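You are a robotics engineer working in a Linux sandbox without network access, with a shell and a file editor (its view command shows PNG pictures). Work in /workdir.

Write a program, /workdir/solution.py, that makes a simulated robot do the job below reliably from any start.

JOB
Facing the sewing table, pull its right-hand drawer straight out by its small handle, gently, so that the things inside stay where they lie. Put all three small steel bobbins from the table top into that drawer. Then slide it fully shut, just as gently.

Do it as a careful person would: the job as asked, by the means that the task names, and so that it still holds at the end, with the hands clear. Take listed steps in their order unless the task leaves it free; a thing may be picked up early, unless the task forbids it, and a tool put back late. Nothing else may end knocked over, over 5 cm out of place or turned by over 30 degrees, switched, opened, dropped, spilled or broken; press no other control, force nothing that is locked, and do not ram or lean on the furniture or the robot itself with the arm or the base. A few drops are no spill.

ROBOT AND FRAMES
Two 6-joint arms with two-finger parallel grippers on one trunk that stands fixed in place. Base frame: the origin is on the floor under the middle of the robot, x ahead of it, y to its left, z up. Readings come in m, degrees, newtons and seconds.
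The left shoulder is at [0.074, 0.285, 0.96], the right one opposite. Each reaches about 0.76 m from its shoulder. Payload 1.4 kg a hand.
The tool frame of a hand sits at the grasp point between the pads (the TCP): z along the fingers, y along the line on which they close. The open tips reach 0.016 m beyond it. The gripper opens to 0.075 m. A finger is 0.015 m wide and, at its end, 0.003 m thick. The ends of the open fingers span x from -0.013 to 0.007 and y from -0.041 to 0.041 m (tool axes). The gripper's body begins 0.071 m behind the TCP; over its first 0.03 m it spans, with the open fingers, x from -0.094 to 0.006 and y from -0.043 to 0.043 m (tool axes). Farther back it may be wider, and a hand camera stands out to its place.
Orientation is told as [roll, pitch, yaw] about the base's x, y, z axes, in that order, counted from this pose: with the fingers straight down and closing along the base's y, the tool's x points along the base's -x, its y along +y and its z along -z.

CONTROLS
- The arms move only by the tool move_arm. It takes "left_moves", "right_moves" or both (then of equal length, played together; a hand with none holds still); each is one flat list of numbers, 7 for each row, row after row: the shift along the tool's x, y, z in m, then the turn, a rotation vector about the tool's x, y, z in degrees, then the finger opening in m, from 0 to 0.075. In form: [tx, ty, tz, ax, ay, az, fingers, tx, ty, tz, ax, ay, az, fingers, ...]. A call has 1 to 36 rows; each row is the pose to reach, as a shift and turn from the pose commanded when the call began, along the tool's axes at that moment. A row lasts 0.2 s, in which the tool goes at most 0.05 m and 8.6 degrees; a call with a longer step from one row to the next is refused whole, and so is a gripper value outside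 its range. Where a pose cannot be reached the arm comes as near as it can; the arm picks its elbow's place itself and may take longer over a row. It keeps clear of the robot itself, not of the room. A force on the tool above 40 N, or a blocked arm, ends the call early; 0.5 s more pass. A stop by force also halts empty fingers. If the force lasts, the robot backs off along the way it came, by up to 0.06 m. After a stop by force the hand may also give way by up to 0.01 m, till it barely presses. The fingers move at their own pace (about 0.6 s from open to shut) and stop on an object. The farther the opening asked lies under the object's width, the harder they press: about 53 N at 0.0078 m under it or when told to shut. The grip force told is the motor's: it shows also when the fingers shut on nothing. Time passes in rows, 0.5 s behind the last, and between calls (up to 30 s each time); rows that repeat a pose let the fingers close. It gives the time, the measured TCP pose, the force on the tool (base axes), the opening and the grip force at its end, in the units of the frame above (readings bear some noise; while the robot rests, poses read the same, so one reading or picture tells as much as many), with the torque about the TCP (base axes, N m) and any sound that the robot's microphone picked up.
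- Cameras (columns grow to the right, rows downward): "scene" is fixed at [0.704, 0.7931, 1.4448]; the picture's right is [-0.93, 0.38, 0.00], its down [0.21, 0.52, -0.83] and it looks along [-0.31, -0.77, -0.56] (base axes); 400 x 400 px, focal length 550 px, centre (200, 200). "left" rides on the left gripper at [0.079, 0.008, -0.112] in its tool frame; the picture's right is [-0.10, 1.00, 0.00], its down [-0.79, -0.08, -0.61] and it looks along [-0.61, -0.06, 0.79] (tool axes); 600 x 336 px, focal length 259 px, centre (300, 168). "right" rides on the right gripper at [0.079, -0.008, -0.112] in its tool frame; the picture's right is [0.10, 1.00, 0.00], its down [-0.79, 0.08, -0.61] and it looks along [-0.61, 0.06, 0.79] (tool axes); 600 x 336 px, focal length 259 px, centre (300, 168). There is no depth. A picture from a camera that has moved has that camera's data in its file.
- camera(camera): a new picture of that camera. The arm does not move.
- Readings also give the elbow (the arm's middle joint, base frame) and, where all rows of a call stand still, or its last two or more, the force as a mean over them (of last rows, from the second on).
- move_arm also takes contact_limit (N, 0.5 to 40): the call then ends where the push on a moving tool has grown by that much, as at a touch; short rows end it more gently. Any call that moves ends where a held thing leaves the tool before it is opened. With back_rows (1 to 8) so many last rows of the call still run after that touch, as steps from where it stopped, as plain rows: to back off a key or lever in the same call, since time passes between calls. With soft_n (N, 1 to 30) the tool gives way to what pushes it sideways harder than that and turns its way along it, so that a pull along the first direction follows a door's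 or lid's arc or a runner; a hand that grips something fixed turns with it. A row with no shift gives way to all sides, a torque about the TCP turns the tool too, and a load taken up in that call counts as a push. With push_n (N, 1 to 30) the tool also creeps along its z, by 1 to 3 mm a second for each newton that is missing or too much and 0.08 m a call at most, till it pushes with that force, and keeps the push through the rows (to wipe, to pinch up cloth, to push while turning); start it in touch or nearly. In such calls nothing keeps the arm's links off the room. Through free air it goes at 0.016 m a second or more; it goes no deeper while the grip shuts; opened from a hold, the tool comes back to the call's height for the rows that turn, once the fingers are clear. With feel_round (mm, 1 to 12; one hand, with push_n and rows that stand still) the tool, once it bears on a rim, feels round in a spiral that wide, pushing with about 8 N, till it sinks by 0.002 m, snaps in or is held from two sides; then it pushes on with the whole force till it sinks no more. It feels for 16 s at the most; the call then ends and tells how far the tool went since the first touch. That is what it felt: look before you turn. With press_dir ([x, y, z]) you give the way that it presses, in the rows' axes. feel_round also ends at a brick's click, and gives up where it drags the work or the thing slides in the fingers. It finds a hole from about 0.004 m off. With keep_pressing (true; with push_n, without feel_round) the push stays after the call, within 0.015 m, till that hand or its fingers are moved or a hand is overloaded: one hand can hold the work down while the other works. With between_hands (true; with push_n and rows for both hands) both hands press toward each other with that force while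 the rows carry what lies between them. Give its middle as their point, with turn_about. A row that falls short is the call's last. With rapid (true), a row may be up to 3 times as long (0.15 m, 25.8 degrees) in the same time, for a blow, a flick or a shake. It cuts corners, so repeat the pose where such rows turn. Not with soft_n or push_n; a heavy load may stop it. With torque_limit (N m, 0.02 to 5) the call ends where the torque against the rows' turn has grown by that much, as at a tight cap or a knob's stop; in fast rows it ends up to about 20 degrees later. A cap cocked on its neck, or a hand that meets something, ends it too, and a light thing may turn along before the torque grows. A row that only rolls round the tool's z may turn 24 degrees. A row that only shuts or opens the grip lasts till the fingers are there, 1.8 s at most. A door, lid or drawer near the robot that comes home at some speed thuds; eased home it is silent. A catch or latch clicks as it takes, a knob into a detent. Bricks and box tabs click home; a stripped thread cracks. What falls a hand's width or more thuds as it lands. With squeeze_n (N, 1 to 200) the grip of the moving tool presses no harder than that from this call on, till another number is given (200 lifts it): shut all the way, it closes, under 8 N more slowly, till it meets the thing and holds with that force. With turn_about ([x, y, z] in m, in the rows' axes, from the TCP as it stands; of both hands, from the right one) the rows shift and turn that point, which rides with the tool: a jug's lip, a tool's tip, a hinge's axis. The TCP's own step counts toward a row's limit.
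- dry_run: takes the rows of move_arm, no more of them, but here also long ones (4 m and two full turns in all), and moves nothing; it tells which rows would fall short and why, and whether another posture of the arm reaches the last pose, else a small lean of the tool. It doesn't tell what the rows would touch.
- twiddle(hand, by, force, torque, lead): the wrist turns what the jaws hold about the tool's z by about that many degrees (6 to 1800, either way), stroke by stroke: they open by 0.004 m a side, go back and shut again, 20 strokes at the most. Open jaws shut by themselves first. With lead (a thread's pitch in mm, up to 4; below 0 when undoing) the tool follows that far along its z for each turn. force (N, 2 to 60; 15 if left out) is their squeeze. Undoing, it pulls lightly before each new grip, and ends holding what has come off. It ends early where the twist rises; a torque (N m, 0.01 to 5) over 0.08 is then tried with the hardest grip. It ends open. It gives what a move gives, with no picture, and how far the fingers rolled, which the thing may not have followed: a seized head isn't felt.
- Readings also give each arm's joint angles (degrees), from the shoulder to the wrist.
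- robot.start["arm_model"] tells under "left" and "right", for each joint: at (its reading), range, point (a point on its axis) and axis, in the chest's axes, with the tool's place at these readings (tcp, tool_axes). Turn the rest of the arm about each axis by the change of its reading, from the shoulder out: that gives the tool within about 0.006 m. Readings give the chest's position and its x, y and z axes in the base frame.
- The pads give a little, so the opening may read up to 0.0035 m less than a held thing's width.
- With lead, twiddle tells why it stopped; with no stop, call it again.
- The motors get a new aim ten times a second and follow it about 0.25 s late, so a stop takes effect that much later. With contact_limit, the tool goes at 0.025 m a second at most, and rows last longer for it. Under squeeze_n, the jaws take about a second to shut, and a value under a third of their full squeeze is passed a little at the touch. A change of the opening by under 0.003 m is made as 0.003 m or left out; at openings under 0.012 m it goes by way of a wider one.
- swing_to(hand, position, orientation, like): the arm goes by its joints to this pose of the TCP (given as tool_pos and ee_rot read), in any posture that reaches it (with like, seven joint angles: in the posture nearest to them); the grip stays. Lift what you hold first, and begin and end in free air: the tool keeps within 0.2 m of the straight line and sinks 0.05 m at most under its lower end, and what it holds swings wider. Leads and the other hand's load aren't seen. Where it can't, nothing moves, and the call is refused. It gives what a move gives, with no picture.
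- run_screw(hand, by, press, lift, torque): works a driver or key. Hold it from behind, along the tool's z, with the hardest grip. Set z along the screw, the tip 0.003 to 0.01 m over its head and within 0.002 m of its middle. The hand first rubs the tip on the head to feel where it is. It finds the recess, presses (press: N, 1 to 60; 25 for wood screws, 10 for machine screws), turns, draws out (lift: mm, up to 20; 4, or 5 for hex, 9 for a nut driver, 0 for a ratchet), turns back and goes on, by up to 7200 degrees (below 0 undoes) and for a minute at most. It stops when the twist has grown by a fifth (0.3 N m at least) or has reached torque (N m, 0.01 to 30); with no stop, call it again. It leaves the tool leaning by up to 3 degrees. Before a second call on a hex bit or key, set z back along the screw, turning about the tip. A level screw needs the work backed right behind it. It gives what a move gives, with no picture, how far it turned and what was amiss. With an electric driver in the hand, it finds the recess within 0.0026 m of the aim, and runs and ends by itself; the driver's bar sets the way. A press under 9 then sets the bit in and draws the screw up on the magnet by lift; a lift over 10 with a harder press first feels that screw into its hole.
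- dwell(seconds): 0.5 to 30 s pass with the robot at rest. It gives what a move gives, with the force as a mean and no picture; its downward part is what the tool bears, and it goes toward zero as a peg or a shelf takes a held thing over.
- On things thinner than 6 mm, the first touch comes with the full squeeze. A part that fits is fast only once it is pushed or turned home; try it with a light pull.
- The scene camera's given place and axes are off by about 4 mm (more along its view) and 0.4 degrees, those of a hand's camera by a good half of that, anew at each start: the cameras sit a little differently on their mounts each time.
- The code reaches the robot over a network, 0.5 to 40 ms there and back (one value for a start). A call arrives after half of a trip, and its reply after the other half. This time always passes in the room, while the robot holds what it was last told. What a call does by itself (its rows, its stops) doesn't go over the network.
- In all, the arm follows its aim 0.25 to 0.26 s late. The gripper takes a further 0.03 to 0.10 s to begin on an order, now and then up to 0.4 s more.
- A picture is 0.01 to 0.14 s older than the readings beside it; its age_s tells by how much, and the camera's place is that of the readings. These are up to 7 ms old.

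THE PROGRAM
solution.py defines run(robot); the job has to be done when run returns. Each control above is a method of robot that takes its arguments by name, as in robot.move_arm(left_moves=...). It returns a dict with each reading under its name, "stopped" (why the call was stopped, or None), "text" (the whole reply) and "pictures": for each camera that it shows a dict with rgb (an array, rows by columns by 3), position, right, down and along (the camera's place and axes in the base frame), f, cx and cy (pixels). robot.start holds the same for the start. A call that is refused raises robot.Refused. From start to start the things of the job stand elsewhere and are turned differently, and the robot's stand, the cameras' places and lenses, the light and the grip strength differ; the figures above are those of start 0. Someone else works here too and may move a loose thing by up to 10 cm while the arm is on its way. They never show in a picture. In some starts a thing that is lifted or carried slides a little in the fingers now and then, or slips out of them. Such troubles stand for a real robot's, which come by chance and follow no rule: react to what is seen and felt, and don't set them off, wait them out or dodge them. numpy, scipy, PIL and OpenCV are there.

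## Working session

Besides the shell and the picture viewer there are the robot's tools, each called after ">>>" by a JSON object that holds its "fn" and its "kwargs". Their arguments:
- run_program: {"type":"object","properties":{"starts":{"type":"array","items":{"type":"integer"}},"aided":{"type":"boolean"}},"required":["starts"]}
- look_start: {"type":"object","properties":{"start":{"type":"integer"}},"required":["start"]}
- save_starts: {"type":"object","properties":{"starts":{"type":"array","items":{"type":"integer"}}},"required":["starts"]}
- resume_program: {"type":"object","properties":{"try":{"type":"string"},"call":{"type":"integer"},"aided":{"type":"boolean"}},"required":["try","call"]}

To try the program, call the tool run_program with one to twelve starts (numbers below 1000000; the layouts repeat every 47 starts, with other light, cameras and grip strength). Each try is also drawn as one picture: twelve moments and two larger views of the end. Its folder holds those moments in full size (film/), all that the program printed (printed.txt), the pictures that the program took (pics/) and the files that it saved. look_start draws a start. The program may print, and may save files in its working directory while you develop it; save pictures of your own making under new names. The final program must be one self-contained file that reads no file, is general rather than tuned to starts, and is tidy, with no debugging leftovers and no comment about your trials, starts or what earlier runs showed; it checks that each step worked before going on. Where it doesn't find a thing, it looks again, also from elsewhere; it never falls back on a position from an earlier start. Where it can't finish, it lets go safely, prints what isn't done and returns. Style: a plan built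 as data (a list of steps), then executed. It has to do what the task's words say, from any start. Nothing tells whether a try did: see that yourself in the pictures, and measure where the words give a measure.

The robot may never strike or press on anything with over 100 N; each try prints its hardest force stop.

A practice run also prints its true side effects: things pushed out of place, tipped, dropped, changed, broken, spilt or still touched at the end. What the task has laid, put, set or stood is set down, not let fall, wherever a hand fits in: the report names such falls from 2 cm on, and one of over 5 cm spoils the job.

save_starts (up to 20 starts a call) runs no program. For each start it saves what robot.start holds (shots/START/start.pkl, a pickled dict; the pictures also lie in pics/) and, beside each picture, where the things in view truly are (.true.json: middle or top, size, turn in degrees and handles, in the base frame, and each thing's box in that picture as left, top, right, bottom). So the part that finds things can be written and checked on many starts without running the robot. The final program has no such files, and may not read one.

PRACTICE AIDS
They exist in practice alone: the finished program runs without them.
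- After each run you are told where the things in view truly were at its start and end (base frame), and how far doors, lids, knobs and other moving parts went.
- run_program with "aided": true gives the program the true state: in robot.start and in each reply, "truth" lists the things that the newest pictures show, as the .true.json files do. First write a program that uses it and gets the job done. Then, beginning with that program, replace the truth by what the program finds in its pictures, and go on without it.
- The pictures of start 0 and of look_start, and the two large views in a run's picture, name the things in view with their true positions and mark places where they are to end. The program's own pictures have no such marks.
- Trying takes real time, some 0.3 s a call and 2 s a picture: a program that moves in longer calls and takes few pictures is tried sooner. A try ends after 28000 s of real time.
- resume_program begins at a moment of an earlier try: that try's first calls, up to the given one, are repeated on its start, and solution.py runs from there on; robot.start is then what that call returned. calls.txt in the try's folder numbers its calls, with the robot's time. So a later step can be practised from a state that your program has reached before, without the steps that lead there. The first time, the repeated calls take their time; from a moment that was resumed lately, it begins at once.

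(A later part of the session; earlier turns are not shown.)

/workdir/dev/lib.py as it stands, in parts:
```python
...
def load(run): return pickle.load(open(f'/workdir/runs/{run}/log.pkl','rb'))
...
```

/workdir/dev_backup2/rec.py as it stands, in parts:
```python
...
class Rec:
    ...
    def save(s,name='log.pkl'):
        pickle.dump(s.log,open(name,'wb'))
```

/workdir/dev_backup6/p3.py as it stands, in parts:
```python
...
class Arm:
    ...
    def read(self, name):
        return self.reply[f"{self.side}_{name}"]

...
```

>>> {"fn": "run_program", "kwargs": {"starts": [500,501,502,503,504,505,506,507]}}

```text
start 500: the program ran to its end; ended at 301 s after 149 calls; force stops 0; side effects: none; picture: runs/045_start500/film.png
truly, at the start (base frame, m): sewing table right drawer middle [0.787, -0.14, 0.651], slid to 0.0 (shut 0.0, open 0.34); bobbin middle [0.75, -0.257, 0.757], turned 121.0 degrees; bobbin middle [0.654, -0.204, 0.757], turned -11.0 degrees; bobbin middle [0.686, -0.24, 0.757], turned -137.0 degrees; rough stone middle [0.364, -0.441, 0.865], turned 116.0 degrees; rough stone middle [0.31, -0.495, 0.863], turned 160.0 degrees; rough stone middle [0.406, -0.486, 0.864], turned -103.0 degrees; stone tray middle [0.332, -0.516, 0.862], turned -135.0 degrees; rough stone middle [0.353, -0.538, 0.864], turned 169.0 degrees
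truly, at the end (base frame, m): sewing table right drawer middle [0.787, -0.14, 0.651], slid to 0.0 (shut 0.0, open 0.34); rough stone middle [0.364, -0.441, 0.865], turned 116.0 degrees; rough stone middle [0.406, -0.486, 0.864], turned -103.0 degrees; stone tray middle [0.332, -0.516, 0.862], turned -135.0 degrees; stone tumbler power switch middle [0.488, -0.608, 0.887], slid to -0.0 (shut 0.0, open 0.012); pin cushion middle [0.672, -0.361, 0.77]
truly, parts that move: sewing table right drawer slides from 0 (shut) to 340 (open) mm: 0 at the start, 0 to 293.4 on the way, 0 at the end; stone tumbler power switch slides from 0 (shut) to 12 (open) mm: -0 at the start, -0 to -0 on the way, -0 at the end; sewing machine power switch slides from 0 (shut) to 12 (open) mm: -0 at the start, -0 to -0 on the way, -0 at the end; sewing machine stitch dial turns from 0 (shut) to 180 (open) degrees: 0 at the start, 0 to 0 on the way, 0 at the end; sewing machine hand wheel turns from 0 (shut) to 360 (open) degrees: -0 at the start, -0 to -0 on the way, -0 at the end; sewing machine winder switch slides from 0 (shut) to 12 (open) mm: 0 at the start, 0 to 0 on the way, 0 at the end; sewing machine run switch slides from 0 (shut) to 12 (open) mm: -0 at the start, -0 to -0 on the way, -0 at the end; sewing machine needle bar slides from 0 (shut) to 12 (open) mm: 0.2 at the start, 0.2 to 0.2 on the way, 0.2 at the end
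All steps are done.

start 501: the program ran to its end; ended at 316 s after 150 calls; force stops 0; side effects: none; picture: runs/045_start501/film.png
truly, at the start (base frame, m): sewing table right drawer middle [0.787, -0.281, 0.651], slid to 0.0 (shut 0.0, open 0.34); bobbin middle [0.735, -0.315, 0.757], turned -42.0 degrees; bobbin middle [0.613, -0.412, 0.757], turned -63.0 degrees; bobbin middle [0.55, -0.447, 0.757], turned 178.0 degrees; rough stone middle [0.406, -0.627, 0.864], turned -103.0 degrees; stone tray middle [0.332, -0.658, 0.862], turned -135.0 degrees
truly, at the end (base frame, m): sewing table right drawer middle [0.787, -0.281, 0.651], slid to 0.0 (shut 0.0, open 0.34); bobbin middle [0.737, -0.322, 0.645], turned -78.0 degrees; bobbin middle [0.69, -0.376, 0.645], turned -149.0 degrees; rough stone middle [0.364, -0.583, 0.865], turned 116.0 degrees; rough stone middle [0.406, -0.627, 0.864], turned -103.0 degrees; stone tray middle [0.332, -0.658, 0.862], turned -135.0 degrees
truly, parts that move: sewing table right drawer slides from 0 (shut) to 340 (open) mm: 0 at the start, 0 to 286.2 on the way, 0 at the end; sewing machine power switch slides from 0 (shut) to 12 (open) mm: -0 at the start, -0 to -0 on the way, -0 at the end; sewing machine stitch dial turns from 0 (shut) to 180 (open) degrees: 0 at the start, 0 to 0 on the way, 0 at the end; sewing machine hand wheel turns from 0 (shut) to 360 (open) degrees: -0 at the start, -0 to -0 on the way, -0 at the end; stone tumbler power switch slides from 0 (shut) to 12 (open) mm: -0 at the start, -0 to -0 on the way, -0 at the end; sewing machine winder switch slides from 0 (shut) to 12 (open) mm: 0 at the start, 0 to 0 on the way, 0 at the end; sewing machine presser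 foot slides from 0 (shut) to 14 (open) mm: 0.1 at the start, 0.1 to 0.1 on the way, 0.1 at the end
All steps are done.

start 502: the program ran to its end; ended at 279 s after 132 calls; force stops 0; side effects: none; picture: runs/045_start502/film.png
truly, at the start (base frame, m): sewing table right drawer middle [0.787, -0.14, 0.651], slid to 0.0 (shut 0.0, open 0.34); bobbin middle [0.549, -0.16, 0.757], turned -135.0 degrees; bobbin middle [0.599, -0.354, 0.757], turned -35.0 degrees; bobbin middle [0.61, -0.231, 0.757], turned -10.0 degrees; rough stone middle [0.258, -0.548, 0.863], turned 64.0 degrees; rough stone middle [0.31, -0.495, 0.863], turned 160.0 degrees; stone tray middle [0.332, -0.516, 0.862], turned -135.0 degrees; rough stone middle [0.3, -0.591, 0.863], turned -176.0 degrees; rough stone middle [0.353, -0.538, 0.864], turned 169.0 degrees; rough stone middle [0.364, -0.441, 0.865], turned 116.0 degrees; rough stone middle [0.406, -0.486, 0.864], turned -103.0 degrees; pot saucer middle [0.148, -0.643, 0.862], turned 135.0 degrees; clay pot middle [0.233, -0.757, 0.895], turned 135.0 degrees; stone tumbler power switch middle [0.488, -0.608, 0.887], slid to -0.0 (shut 0.0, open 0.012); potting bench left drawer middle [0.228, -0.698, 0.751], slid to 0.0 (shut 0.0, open 0.34); soil scoop middle [0.127, -0.806, 0.871], turned 135.0 degrees
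truly, at the end (base frame, m): sewing table right drawer middle [0.787, -0.14, 0.651], slid to 0.0 (shut 0.0, open 0.34); rough stone middle [0.364, -0.441, 0.865], turned 116.0 degrees; rough stone middle [0.406, -0.486, 0.864], turned -103.0 degrees; rough stone middle [0.31, -0.495, 0.863], turned 160.0 degrees; stone tray middle [0.332, -0.516, 0.862], turned -135.0 degrees; rough stone middle [0.353, -0.538, 0.864], turned 169.0 degrees; rough stone middle [0.258, -0.548, 0.863], turned 64.0 degrees; rough stone middle [0.3, -0.591, 0.863], turned -176.0 degrees; stone tumbler power switch middle [0.488, -0.608, 0.887], slid to -0.0 (shut 0.0, open 0.012); pin cushion middle [0.672, -0.361, 0.77]; stone tumbler lid middle [0.52, -0.718, 1.025], turned to -0.0 degrees (shut 0.0, open 95.0)
truly, parts that move: sewing table right drawer slides from 0 (shut) to 340 (open) mm: 0 at the start, 0 to 294.1 on the way, 0 at the end; stone tumbler power switch slides from 0 (shut) to 12 (open) mm: -0 at the start, -0 to -0 on the way, -0 at the end; potting bench left drawer slides from 0 (shut) to 340 (open) mm: 0 at the start, 0 to 0 on the way, 0 at the end; stone tumbler lid turns from 0 (shut) to 95 (open) degrees: -0 at the start, -0 to -0 on the way, -0 at the end; sewing machine power switch slides from 0 (shut) to 12 (open) mm: -0 at the start, -0 to -0 on the way, -0 at the end; sewing machine stitch dial turns from 0 (shut) to 180 (open) degrees: 0 at the start, 0 to 0 on the way, 0 at the end; sewing machine hand wheel turns from 0 (shut) to 360 (open) degrees: -0 at the start, -0 to -0 on the way, -0 at the end
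All steps are done.

start 503: the program ran to its end; ended at 311 s after 160 calls; force stops 0; side effects: none; picture: runs/045_start503/film.png
truly, at the start (base frame, m): sewing table right drawer middle [0.787, -0.14, 0.651], slid to 0.0 (shut 0.0, open 0.34); bobbin middle [0.604, -0.115, 0.757], turned -21.0 degrees; bobbin middle [0.516, -0.212, 0.757], turned 129.0 degrees; bobbin middle [0.611, -0.205, 0.757], turned 30.0 degrees; rough stone middle [0.406, -0.486, 0.864], turned -103.0 degrees; stone tray middle [0.332, -0.516, 0.862], turned -135.0 degrees; pin cushion middle [0.672, -0.361, 0.77]; rough stone middle [0.3, -0.591, 0.863], turned -176.0 degrees; stone tumbler power switch middle [0.488, -0.608, 0.887], slid to -0.0 (shut 0.0, open 0.012); sewing machine power switch middle [0.817, -0.23, 0.844], slid to -0.0 (shut 0.0, open 0.012); green patch middle [0.778, -0.046, 0.751], its own corners [[0.782, 0.061, 0.751], [0.675, -0.04, 0.751], [0.773, -0.15, 0.751], [0.881, -0.048, 0.751]], 100% lying open
truly, at the end (base frame, m): sewing table right drawer middle [0.787, -0.14, 0.651], slid to -0.0 (shut 0.0, open 0.34); rough stone middle [0.364, -0.441, 0.865], turned 116.0 degrees; rough stone middle [0.406, -0.486, 0.864], turned -103.0 degrees; rough stone middle [0.31, -0.495, 0.863], turned 160.0 degrees; stone tray middle [0.332, -0.516, 0.862], turned -135.0 degrees; rough stone middle [0.353, -0.538, 0.864], turned 169.0 degrees; rough stone middle [0.258, -0.548, 0.863], turned 64.0 degrees; rough stone middle [0.3, -0.591, 0.863], turned -176.0 degrees; stone tumbler power switch middle [0.488, -0.608, 0.887], slid to -0.0 (shut 0.0, open 0.012); pin cushion middle [0.672, -0.361, 0.77]
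truly, parts that move: sewing table right drawer slides from 0 (shut) to 340 (open) mm: 0 at the start, 0 to 294.5 on the way, -0 at the end; stone tumbler power switch slides from 0 (shut) to 12 (open) mm: -0 at the start, -0 to -0 on the way, -0 at the end; sewing machine power switch slides from 0 (shut) to 12 (open) mm: -0 at the start, -0 to -0 on the way, -0 at the end; sewing machine stitch dial turns from 0 (shut) to 180 (open) degrees: 0 at the start, 0 to 0 on the way, 0 at the end; stone tumbler lid turns from 0 (shut) to 95 (open) degrees: -0 at the start, -0 to -0 on the way, -0 at the end; sewing machine hand wheel turns from 0 (shut) to 360 (open) degrees: -0 at the start, -0 to -0 on the way, -0 at the end; sewing machine run switch slides from 0 (shut) to 12 (open) mm: -0 at the start, -0 to -0 on the way, -0 at the end; sewing machine needle bar slides from 0 (shut) to 12 (open) mm: 0.2 at the start, 0.2 to 0.2 on the way, 0.2 at the end
While trying to put bobbin 2 of 3 in: the bobbin is not in the fingers.
All steps are done.

start 504: the program ran to its end; ended at 370 s after 180 calls; force stops 1, the hardest at 40 N; side effects: none; picture: runs/045_start504/film.png
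truly, at the start (base frame, m): sewing table right drawer middle [0.787, -0.14, 0.651], slid to 0.0 (shut 0.0, open 0.34); bobbin middle [0.713, -0.315, 0.757], turned 1.0 degrees; bobbin middle [0.791, -0.297, 0.757], turned 93.0 degrees; bobbin middle [0.54, -0.232, 0.757], turned -21.0 degrees; rough stone middle [0.364, -0.441, 0.865], turned 116.0 degrees; rough stone middle [0.406, -0.486, 0.864], turned -103.0 degrees; stone tray middle [0.332, -0.516, 0.862], turned -135.0 degrees; rough stone middle [0.3, -0.591, 0.863], turned -176.0 degrees; pin cushion middle [0.672, -0.361, 0.77]; pot saucer middle [0.148, -0.643, 0.862], turned 135.0 degrees
truly, at the end (base frame, m): sewing table right drawer middle [0.787, -0.14, 0.651], slid to 0.0006 (shut 0.0, open 0.34); rough stone middle [0.364, -0.441, 0.865], turned 116.0 degrees; rough stone middle [0.406, -0.486, 0.864], turned -103.0 degrees; rough stone middle [0.31, -0.495, 0.863], turned 160.0 degrees; stone tray middle [0.332, -0.516, 0.862], turned -135.0 degrees; rough stone middle [0.353, -0.538, 0.864], turned 169.0 degrees; rough stone middle [0.258, -0.548, 0.863], turned 64.0 degrees; rough stone middle [0.3, -0.591, 0.863], turned -176.0 degrees; stone tumbler power switch middle [0.488, -0.608, 0.887], slid to -0.0 (shut 0.0, open 0.012); pin cushion middle [0.668, -0.367, 0.77]; pot saucer middle [0.148, -0.643, 0.862], turned 135.0 degrees
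truly, parts that move: sewing table right drawer slides from 0 (shut) to 340 (open) mm: 0 at the start, 0 to 294.8 on the way, 0.6 at the end; stone tumbler lid turns from 0 (shut) to 95 (open) degrees: -0 at the start, -0 to -0 on the way, -0 at the end; stone tumbler power switch slides from 0 (shut) to 12 (open) mm: -0 at the start, -0 to -0 on the way, -0 at the end; sewing machine power switch slides from 0 (shut) to 12 (open) mm: -0 at the start, -0 to -0 on the way, -0 at the end; sewing machine stitch dial turns from 0 (shut) to 180 (open) degrees: 0 at the start, 0 to 0 on the way, 0 at the end; sewing machine hand wheel turns from 0 (shut) to 360 (open) degrees: -0 at the start, -0 to -0 on the way, -0 at the end; sewing machine needle bar slides from 0 (shut) to 12 (open) mm: 0.2 at the start, 0.2 to 0.2 on the way, 0.2 at the end; sewing machine run switch slides from 0 (shut) to 12 (open) mm: -0 at the start, -0 to -0 on the way, -0 at the end
While trying to put bobbin 2 of 3 in: the right arm was stopped (stopped in row 9 (right hand): the force on the tool passed its limit at 40 N (the readings are from after the stop); the commanded pose is now the measured one).
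All steps are done.

start 505: the program ran to its end; ended at 322 s after 164 calls; force stops 0; side effects: none; picture: runs/045_start505/film.png
truly, at the start (base frame, m): sewing table right drawer middle [0.787, -0.211, 0.651], slid to 0.0 (shut 0.0, open 0.34); bobbin middle [0.689, -0.181, 0.757], turned 163.0 degrees; bobbin middle [0.559, -0.192, 0.757], turned -176.0 degrees; bobbin middle [0.457, -0.316, 0.757], turned -136.0 degrees; rough stone middle [0.364, -0.512, 0.865], turned 116.0 degrees; rough stone middle [0.406, -0.557, 0.864], turned -103.0 degrees; stone tray middle [0.332, -0.587, 0.862], turned -135.0 degrees
truly, at the end (base frame, m): sewing table right drawer middle [0.787, -0.211, 0.651], slid to -0.0 (shut 0.0, open 0.34); rough stone middle [0.364, -0.512, 0.865], turned 116.0 degrees; rough stone middle [0.406, -0.557, 0.864], turned -103.0 degrees; stone tray middle [0.332, -0.587, 0.862], turned -135.0 degrees; stone tumbler power switch middle [0.488, -0.679, 0.887], slid to -0.0 (shut 0.0, open 0.012)
truly, parts that move: sewing table right drawer slides from 0 (shut) to 340 (open) mm: 0 at the start, 0 to 294.6 on the way, -0 at the end; stone tumbler power switch slides from 0 (shut) to 12 (open) mm: -0 at the start, -0 to -0 on the way, -0 at the end; sewing machine power switch slides from 0 (shut) to 12 (open) mm: -0 at the start, -0 to -0 on the way, -0 at the end; sewing machine stitch dial turns from 0 (shut) to 180 (open) degrees: 0 at the start, 0 to 0 on the way, 0 at the end; sewing machine hand wheel turns from 0 (shut) to 360 (open) degrees: -0 at the start, -0 to -0 on the way, -0 at the end; stone tumbler lid turns from 0 (shut) to 95 (open) degrees: -0 at the start, -0 to -0 on the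 way, -0 at the end; sewing machine run switch slides from 0 (shut) to 12 (open) mm: -0 at the start, -0 to -0 on the way, -0 at the end; sewing machine needle bar slides from 0 (shut) to 12 (open) mm: 0.2 at the start, 0.2 to 0.2 on the way, 0.2 at the end
All steps are done.

start 506: the program ran to its end; ended at 277 s after 136 calls; force stops 0; side effects: none; picture: runs/045_start506/film.png
truly, at the start (base frame, m): sewing table right drawer middle [0.787, -0.14, 0.651], slid to 0.0 (shut 0.0, open 0.34); bobbin middle [0.687, -0.105, 0.757], turned -7.0 degrees; bobbin middle [0.616, -0.146, 0.757], turned -75.0 degrees; bobbin middle [0.595, -0.321, 0.757], turned 18.0 degrees; rough stone middle [0.406, -0.486, 0.864], turned -103.0 degrees; stone tray middle [0.332, -0.516, 0.862], turned -135.0 degrees; pin cushion middle [0.672, -0.361, 0.77]; stone tumbler power switch middle [0.488, -0.608, 0.887], slid to -0.0 (shut 0.0, open 0.012)
truly, at the end (base frame, m): sewing table right drawer middle [0.787, -0.14, 0.651], slid to -0.0 (shut 0.0, open 0.34); rough stone middle [0.364, -0.441, 0.865], turned 116.0 degrees; rough stone middle [0.406, -0.486, 0.864], turned -103.0 degrees; rough stone middle [0.31, -0.495, 0.863], turned 160.0 degrees; stone tray middle [0.332, -0.516, 0.862], turned -135.0 degrees; rough stone middle [0.353, -0.538, 0.864], turned 169.0 degrees; rough stone middle [0.258, -0.548, 0.863], turned 64.0 degrees; rough stone middle [0.3, -0.591, 0.863], turned -176.0 degrees; stone tumbler power switch middle [0.488, -0.608, 0.887], slid to -0.0 (shut 0.0, open 0.012); pin cushion middle [0.672, -0.361, 0.77]
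truly, parts that move: sewing table right drawer slides from 0 (shut) to 340 (open) mm: 0 at the start, 0 to 292.2 on the way, -0 at the end; stone tumbler power switch slides from 0 (shut) to 12 (open) mm: -0 at the start, -0 to -0 on the way, -0 at the end; sewing machine power switch slides from 0 (shut) to 12 (open) mm: -0 at the start, -0 to -0 on the way, -0 at the end; stone tumbler lid turns from 0 (shut) to 95 (open) degrees: -0 at the start, -0 to -0 on the way, -0 at the end; sewing machine hand wheel turns from 0 (shut) to 360 (open) degrees: -0 at the start, -0 to -0 on the way, -0 at the end; sewing machine stitch dial turns from 0 (shut) to 180 (open) degrees: 0 at the start, 0 to 0 on the way, 0 at the end; sewing machine run switch slides from 0 (shut) to 12 (open) mm: -0 at the start, -0 to -0 on the way, -0 at the end; sewing machine needle bar slides from 0 (shut) to 12 (open) mm: 0.2 at the start, 0.2 to 0.2 on the way, 0.2 at the end
All steps are done.

start 507: the program ran to its end; ended at 339 s after 176 calls; force stops 0; side effects: none; picture: runs/045_start507/film.png
truly, at the start (base frame, m): sewing table right drawer middle [0.787, -0.211, 0.651], slid to 0.0 (shut 0.0, open 0.34); bobbin middle [0.657, -0.177, 0.757], turned 45.0 degrees; bobbin middle [0.52, -0.279, 0.757], turned 150.0 degrees; bobbin middle [0.598, -0.177, 0.757], turned -162.0 degrees; rough stone middle [0.31, -0.566, 0.863], turned 160.0 degrees; rough stone middle [0.258, -0.619, 0.863], turned 64.0 degrees; rough stone middle [0.364, -0.512, 0.865], turned 116.0 degrees; stone tray middle [0.332, -0.587, 0.862], turned -135.0 degrees; rough stone middle [0.353, -0.608, 0.864], turned 169.0 degrees; rough stone middle [0.3, -0.661, 0.863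], turned -176.0 degrees; rough stone middle [0.406, -0.557, 0.864], turned -103.0 degrees; pot saucer middle [0.148, -0.714, 0.862], turned 135.0 degrees; stone tumbler power switch middle [0.488, -0.679, 0.887], slid to -0.0 (shut 0.0, open 0.012); clay pot middle [0.233, -0.827, 0.895], turned 135.0 degrees; potting bench left drawer middle [0.228, -0.769, 0.751], slid to 0.0 (shut 0.0, open 0.34); soil scoop middle [0.127, -0.877, 0.871], turned 135.0 degrees
truly, at the end (base frame, m): sewing table right drawer middle [0.787, -0.211, 0.651], slid to 0.0 (shut 0.0, open 0.34); rough stone middle [0.364, -0.512, 0.865], turned 116.0 degrees; rough stone middle [0.406, -0.557, 0.864], turned -103.0 degrees; rough stone middle [0.31, -0.566, 0.863], turned 160.0 degrees; stone tray middle [0.332, -0.587, 0.862], turned -135.0 degrees; rough stone middle [0.353, -0.608, 0.864], turned 169.0 degrees; rough stone middle [0.258, -0.619, 0.863], turned 64.0 degrees; rough stone middle [0.3, -0.661, 0.863], turned -176.0 degrees; stone tumbler power switch middle [0.488, -0.679, 0.887], slid to -0.0 (shut 0.0, open 0.012)
truly, parts that move: sewing table right drawer slides from 0 (shut) to 340 (open) mm: 0 at the start, 0 to 293.1 on the way, 0 at the end; stone tumbler power switch slides from 0 (shut) to 12 (open) mm: -0 at the start, -0 to -0 on the way, -0 at the end; potting bench left drawer slides from 0 (shut) to 340 (open) mm: 0 at the start, 0 to 0 on the way, 0 at the end; sewing machine power switch slides from 0 (shut) to 12 (open) mm: -0 at the start, -0 to -0 on the way, -0 at the end; sewing machine stitch dial turns from 0 (shut) to 180 (open) degrees: 0 at the start, 0 to 0 on the way, 0 at the end; sewing machine hand wheel turns from 0 (shut) to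 360 (open) degrees: -0 at the start, -0 to -0 on the way, -0 at the end; sewing machine run switch slides from 0 (shut) to 12 (open) mm: -0 at the start, -0 to -0 on the way, -0 at the end; sewing machine needle bar slides from 0 (shut) to 12 (open) mm: 0.2 at the start, 0.2 to 0.2 on the way, 0.2 at the end
All steps are done.
```

```bash
cd /workdir; cat runs/045_start504/pics/007_right.json | head -c 700; echo; cat > dev/last_view.py <<'EOF'
import sys,glob,json,numpy as np
from PIL import Image,ImageDraw
places={(0.605,-0.099):[14,28,38],(0.64,-0.135):[15,26,31],(0.64,0.007):[2,5,6,16,18,22,23,25,30,32,33,34,36,46],(0.676,-0.099):[41],(0.676,-0.029):[4,19,39,44],(0.711,-0.064):[11,13,17],(0.711,0.077):[1]}
runs=[d for p in sys.argv[2:] for d in sorted(glob.glob(p))]
W=Image.new('RGB',(4*400,((len(runs)+3)//4)*224))
for k,d in enumerate(runs):
    s=int(d.split('start')[1]); o=np.array(next((p for p,l in places.items() if s%47 in l),(0.64,-0.064)))
    best=None
    for f in sorted(glob.glob(d+'/pics/*_right.json')):
        j=json.load(open(f)); j=j.get('camera',j) if isinstance(j.get('camera'),dict) else j
        p=np.array(j['position']); r=np.array(j['along'])-.3*np.array(j['down']); r/=np.linalg.norm(r)
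        t=(0.643-p[2])/r[2]; h=(p+t*r)[:2]-o; u,v=(h[0]-h[1])/2**.5,(h[0]+h[1])/2**.5
        if -0.27<u<-0.035 and -0.24<v<0.06 and 0.23<t<0.39 and r[2]<-0.8 and p[2]>.86: best=f
    im=Image.open(best[:-4]+'png').resize((400,224),Image.LANCZOS); ImageDraw.Draw(im).text((4,4),f'{s} {best[-14:-11]}',fill=(255,255,255))
    W.paste(im,(400*(k%4),224*(k//4)))
W.save(sys.argv[1])
EOF
python3 dev/last_view.py /tmp/last_views.png 'runs/043_*' 'runs/044_*' 'runs/045_*'
```

```text
{"position": [0.2733, -0.0989, 1.117], "right": [-0.0046, 0.9996, -0.03], "down": [0.6088, 0.0266, 0.7929], "along": [0.7934, -0.0146, -0.6086], "f": 259.3, "cx": 300.0, "cy": 168.0, "age_s": 0.028}
```

View /tmp/last_views.png

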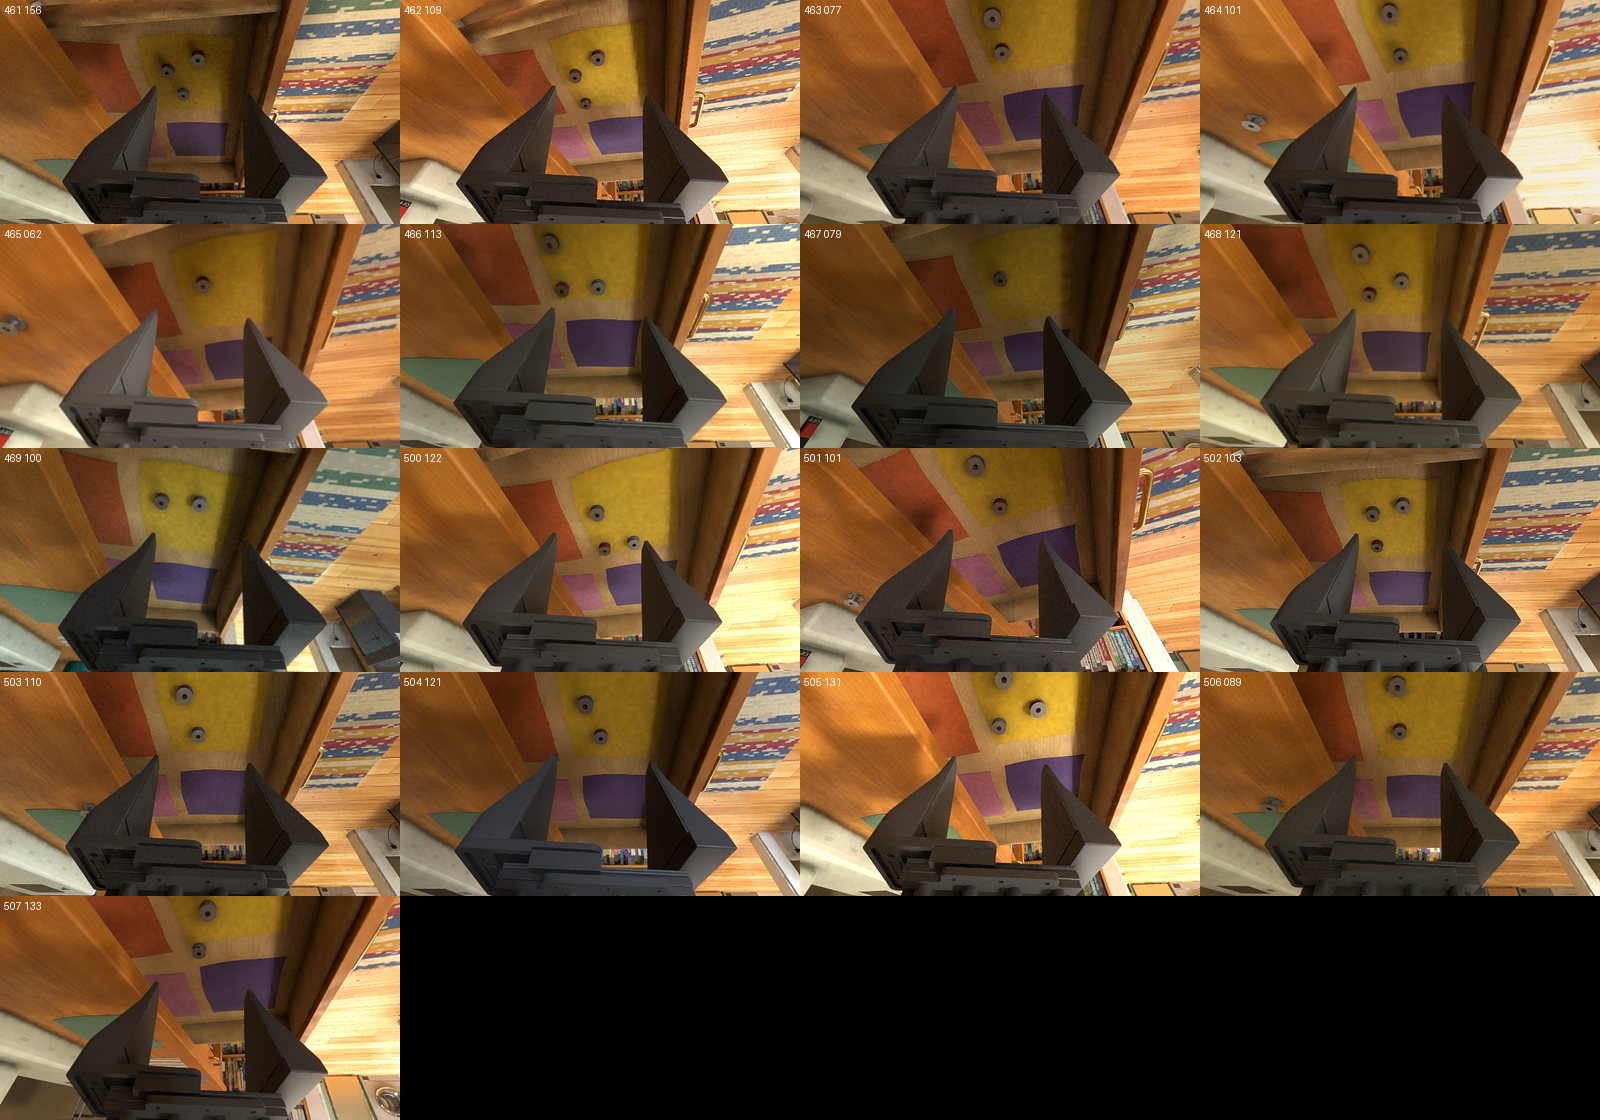

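View /workdir/runs/045_start504/film.png

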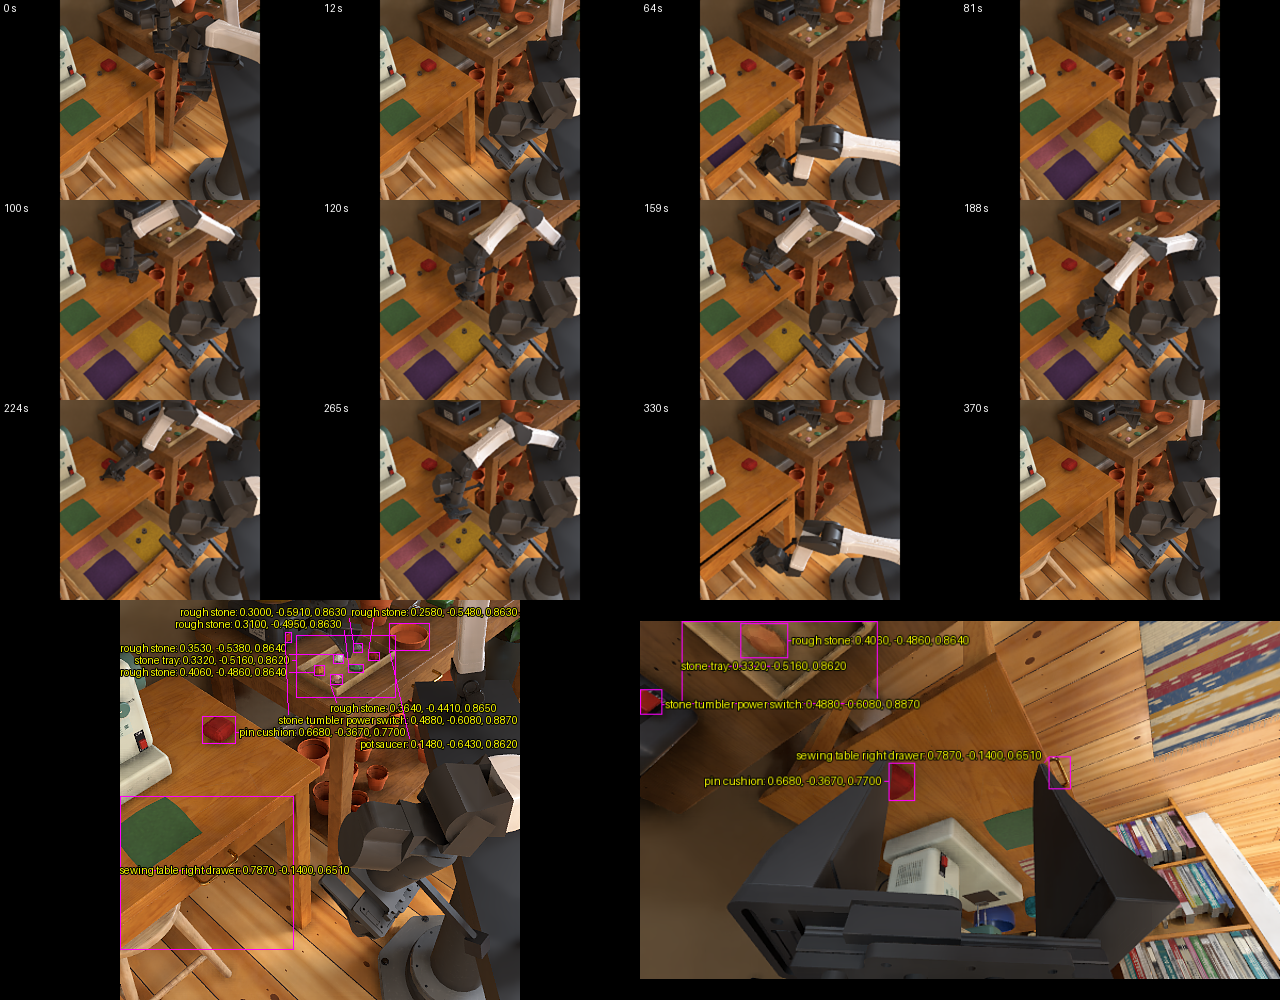

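```bash
cd /workdir; cat > dev/last_view.py <<'EOF'
import sys,glob
from PIL import Image,ImageDraw
runs=[d for p in sys.argv[2:] for d in sorted(glob.glob(p))]
W=Image.new('RGB',(4*400,((len(runs)+3)//4)*224))
for k,d in enumerate(runs):
    f=sorted(glob.glob(d+'/pics/*.png'))[-9]
    im=Image.open(f).resize((400,224),Image.LANCZOS); ImageDraw.Draw(im).text((4,4),d.split('start')[1]+' '+f.split('/')[-1],fill=(255,255,255))
    W.paste(im,(400*(k%4),224*(k//4)))
W.save(sys.argv[1])
EOF
python3 dev/last_view.py /tmp/last_views2.png 'runs/043_*' 'runs/044_*' 'runs/045_*'; sed -n 50,75p runs/045_start504/calls.txt | tr '\n' ';'
```

```text
50 116.6 s move_arm;51 116.7 s camera;52 120.1 s move_arm;53 123.6 s move_arm;54 123.7 s camera;55 126.0 s move_arm;56 126.0 s camera;57 128.4 s move_arm;58 129.7 s move_arm;59 132.4 s move_arm;60 133.8 s move_arm;61 134.9 s move_arm;62 137.2 s move_arm;63 137.3 s camera;64 140.3 s move_arm;65 141.9 s move_arm;66 141.9 s camera;67 144.2 s move_arm;68 144.3 s camera;69 146.4 s move_arm;70 147.9 s move_arm;71 149.2 s move_arm;72 153.6 s move_arm;73 158.7 s move_arm;74 160.3 s move_arm;75 162.4 s move_arm;
```

View /tmp/last_views2.png

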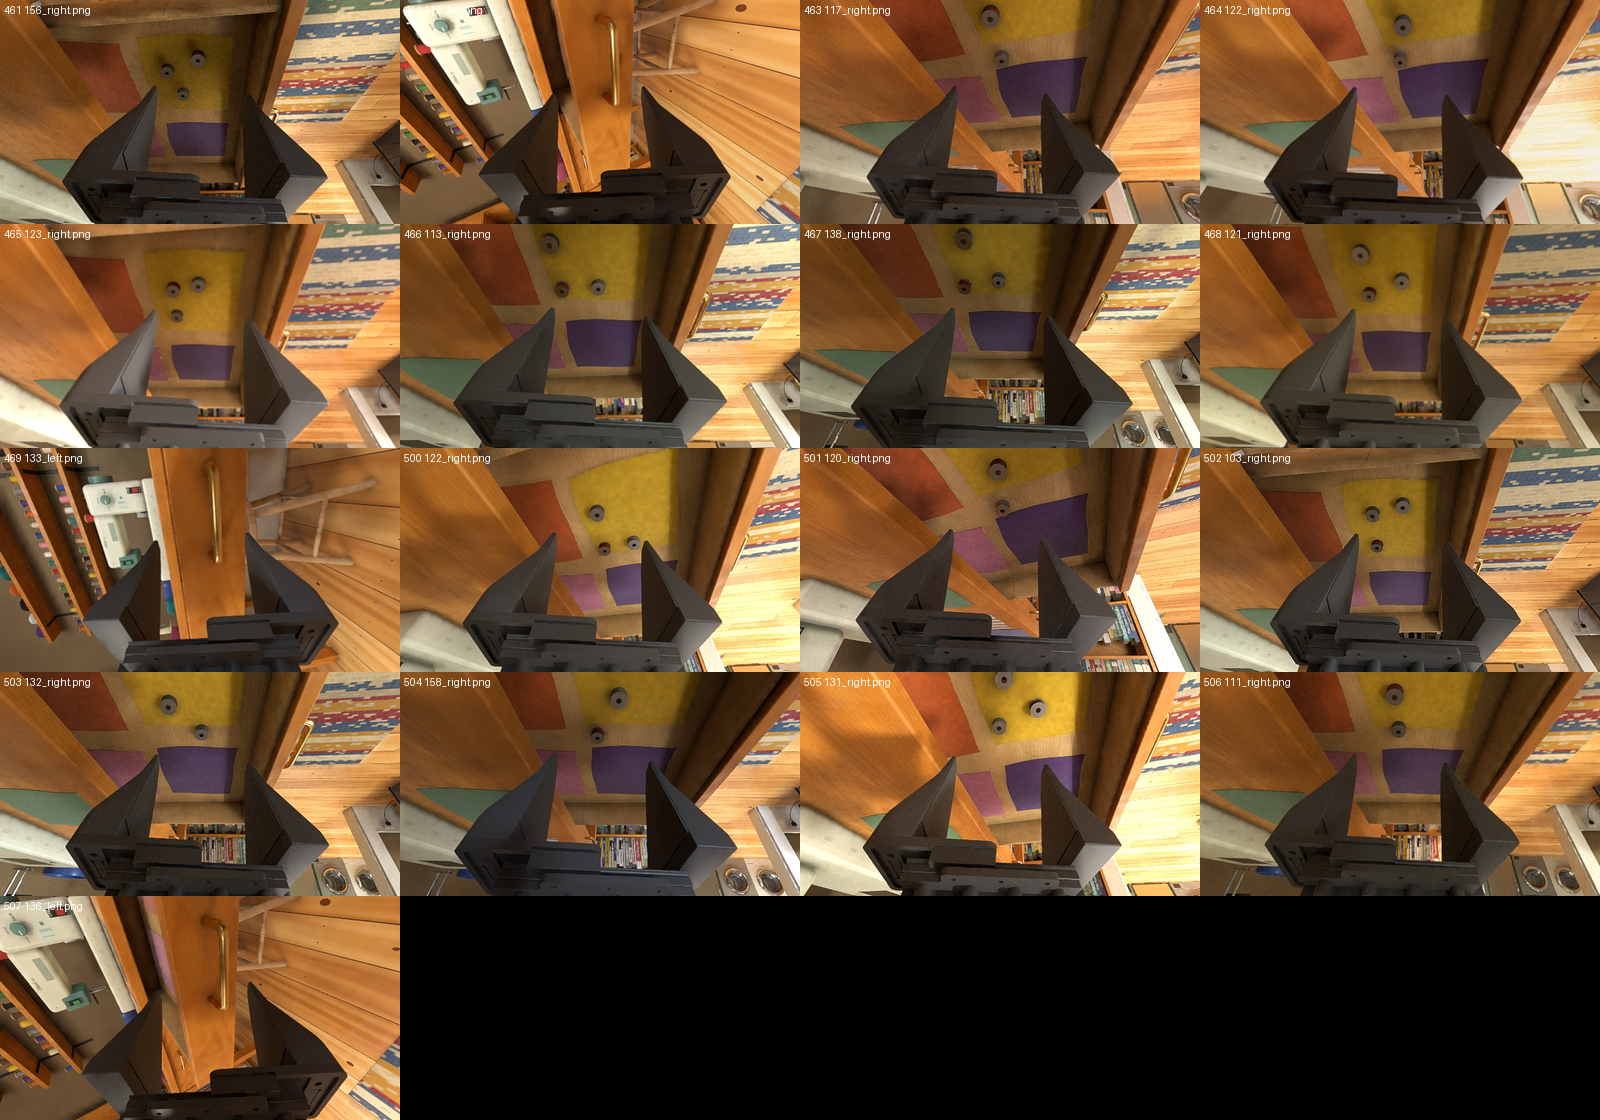

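```bash
cd /workdir; python3 - <<'EOF'
import glob
from PIL import Image,ImageDraw
W=Image.new('RGB',(1600,1000)); 
for k,d in enumerate(['044_start469','045_start507']):
    fs=[f for f in sorted(glob.glob(f'runs/{d}/pics/*.png'))[:-9] if 'right' in f]
    im=Image.open(fs[-1]).resize((400,224)); ImageDraw.Draw(im).text((4,4),d+fs[-1][-13:]); W.paste(im,(400*k,0))
k=0
for d in ['044_start463','044_start464','044_start469','045_start501','045_start503','045_start506','045_start507']:
    t_end=float(open(f'runs/{d}/calls.txt').read().split('\n')[-2].split()[1])
    fs=sorted(glob.glob(f'runs/{d}/film/*.png'))
    for f in fs[8:10]:
        im=Image.open(f); im=im.resize((320,int(320*im.size[1]/im.size[0]))).crop((0,60,320,318)); ImageDraw.Draw(im).text((4,4),d[-3:]+' '+f.split('/')[-1]); W.paste(im,(320*(k%5),226+258*(k//5))); k+=1
W.save('/tmp/last_views3.png')
EOF
```

```text
(no output)
```

View /tmp/last_views3.png

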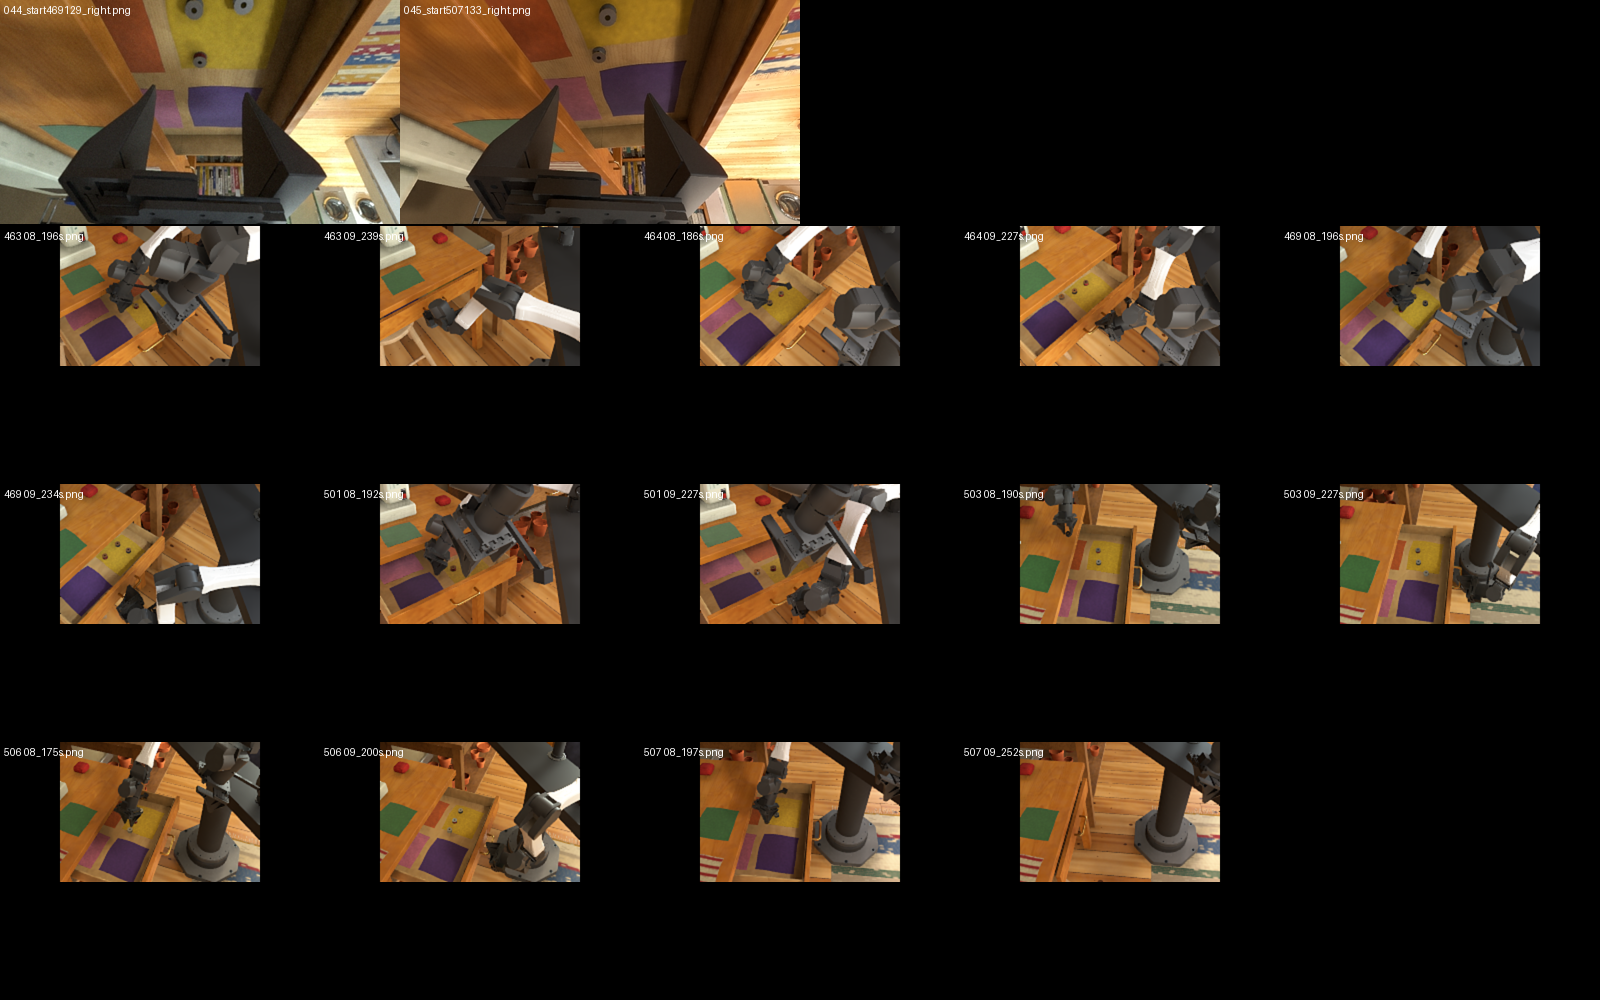

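```bash
cd /workdir; python3 - <<'EOF'
import glob
from PIL import Image,ImageDraw
W=Image.new('RGB',(1600,900)); 
fs=[f for f in sorted(glob.glob('runs/045_start507/pics/*_right.png'))]
fs=[f for f in fs if int(f[-13:-10])<=133][-12:]
for k,f in enumerate(fs):
    im=Image.open(f).resize((400,224)); ImageDraw.Draw(im).text((4,4),'507 '+f[-13:]); W.paste(im,(400*(k%4),224*(k//4)))
allp=sorted(glob.glob('runs/045_start504/pics/*.png'))
cams=[l.split()[0] for l in open('runs/045_start504/calls.txt') if 'camera' in l]
m=dict(zip(cams,allp[3:]))
for k,c in enumerate(['54','56','63','68']):
    im=Image.open(m[c]).resize((400,224)); ImageDraw.Draw(im).text((4,4),'504 call '+c); W.paste(im,(400*k,676))
W.save('/tmp/v4.png')
EOF
```

```text
(no output)
```

View /tmp/v4.png

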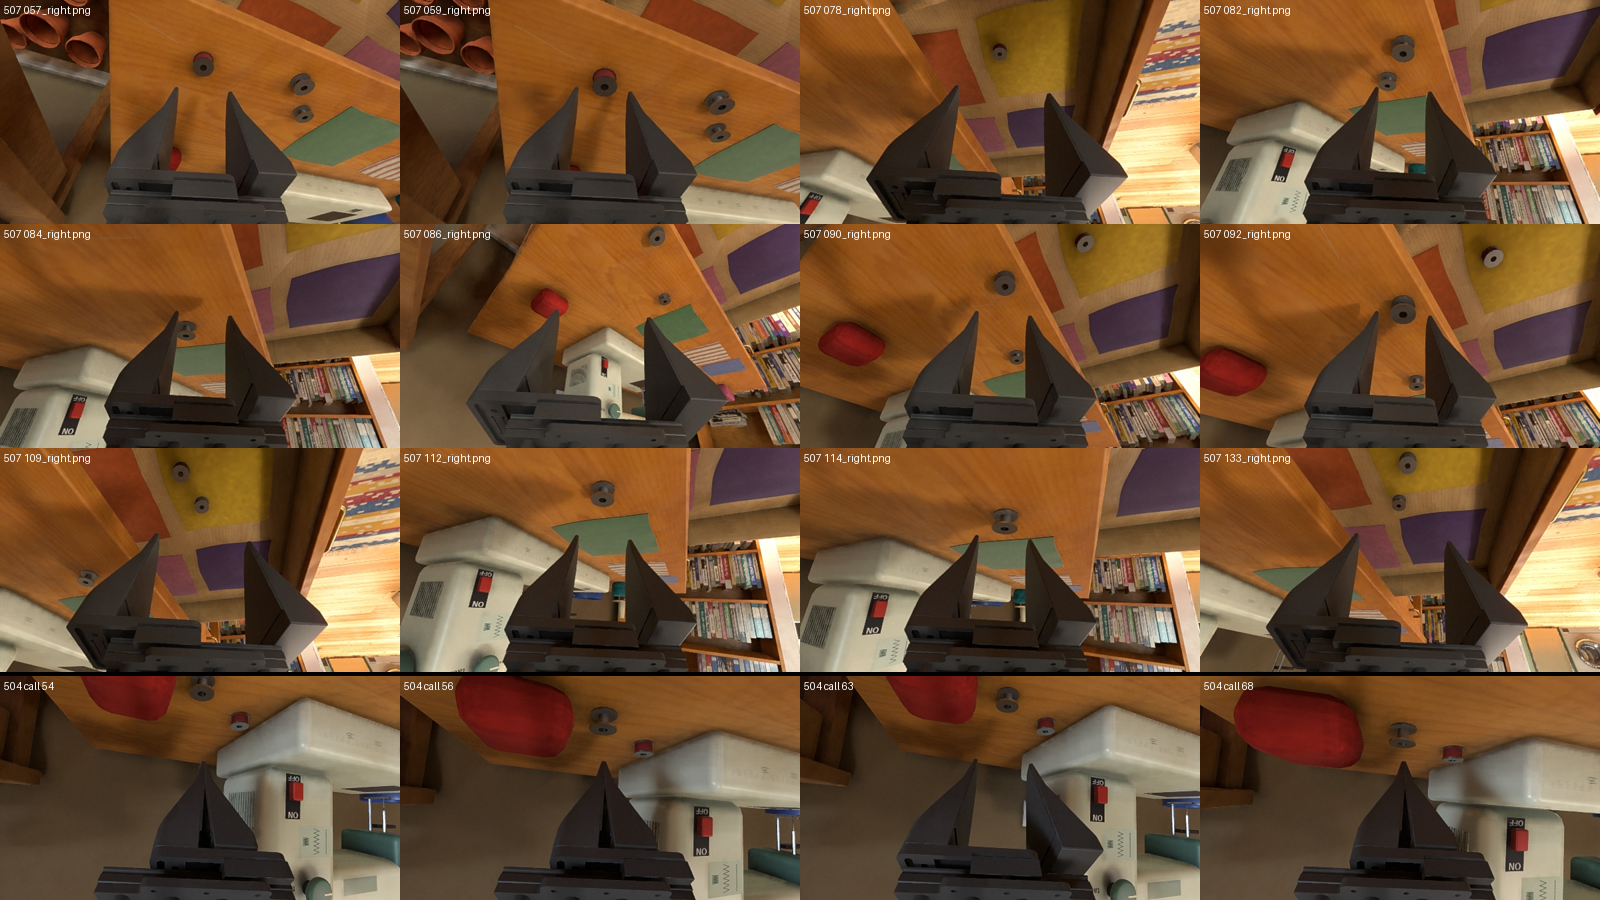

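```bash
cd /workdir; cmp solution.py dev/final_v4.py && echo same; grep -n -i "truth\|open(\|pickle\|debug\|todo\|trial\|earlier\|sleep" solution.py; grep -n "print(\|^import\|^from" solution.py; grep -n "#" solution.py | grep -v "# -----" | cut -c1-150
```

```text
same
9:import copy
10:import re
11:from collections import namedtuple
13:import cv2
14:import numpy as np
15:from scipy import ndimage
16:from scipy.spatial.transform import Rotation
1404:        print(f"While trying to {task}: {trouble}.")
1424:    print("Not done: " + "; ".join(step.task for step in undone) + "." if undone else "All steps are done.")
182:# The outline of a finger: z, the x of its slanted edge and its thickness (tool frame).
464:            # The joint errors turn the hand far more than they shift its tips.
876:# A pose scores up to 4: 1 each for the margins of reach, joint range, fingers and the rest of the arm.
1031:    # Places high above any furniture: x, y, z in the base frame, heading and dip.  The last is the arm's rest.
1034:    # Points of the table top to look at for bobbins, with the camera's distance.
```

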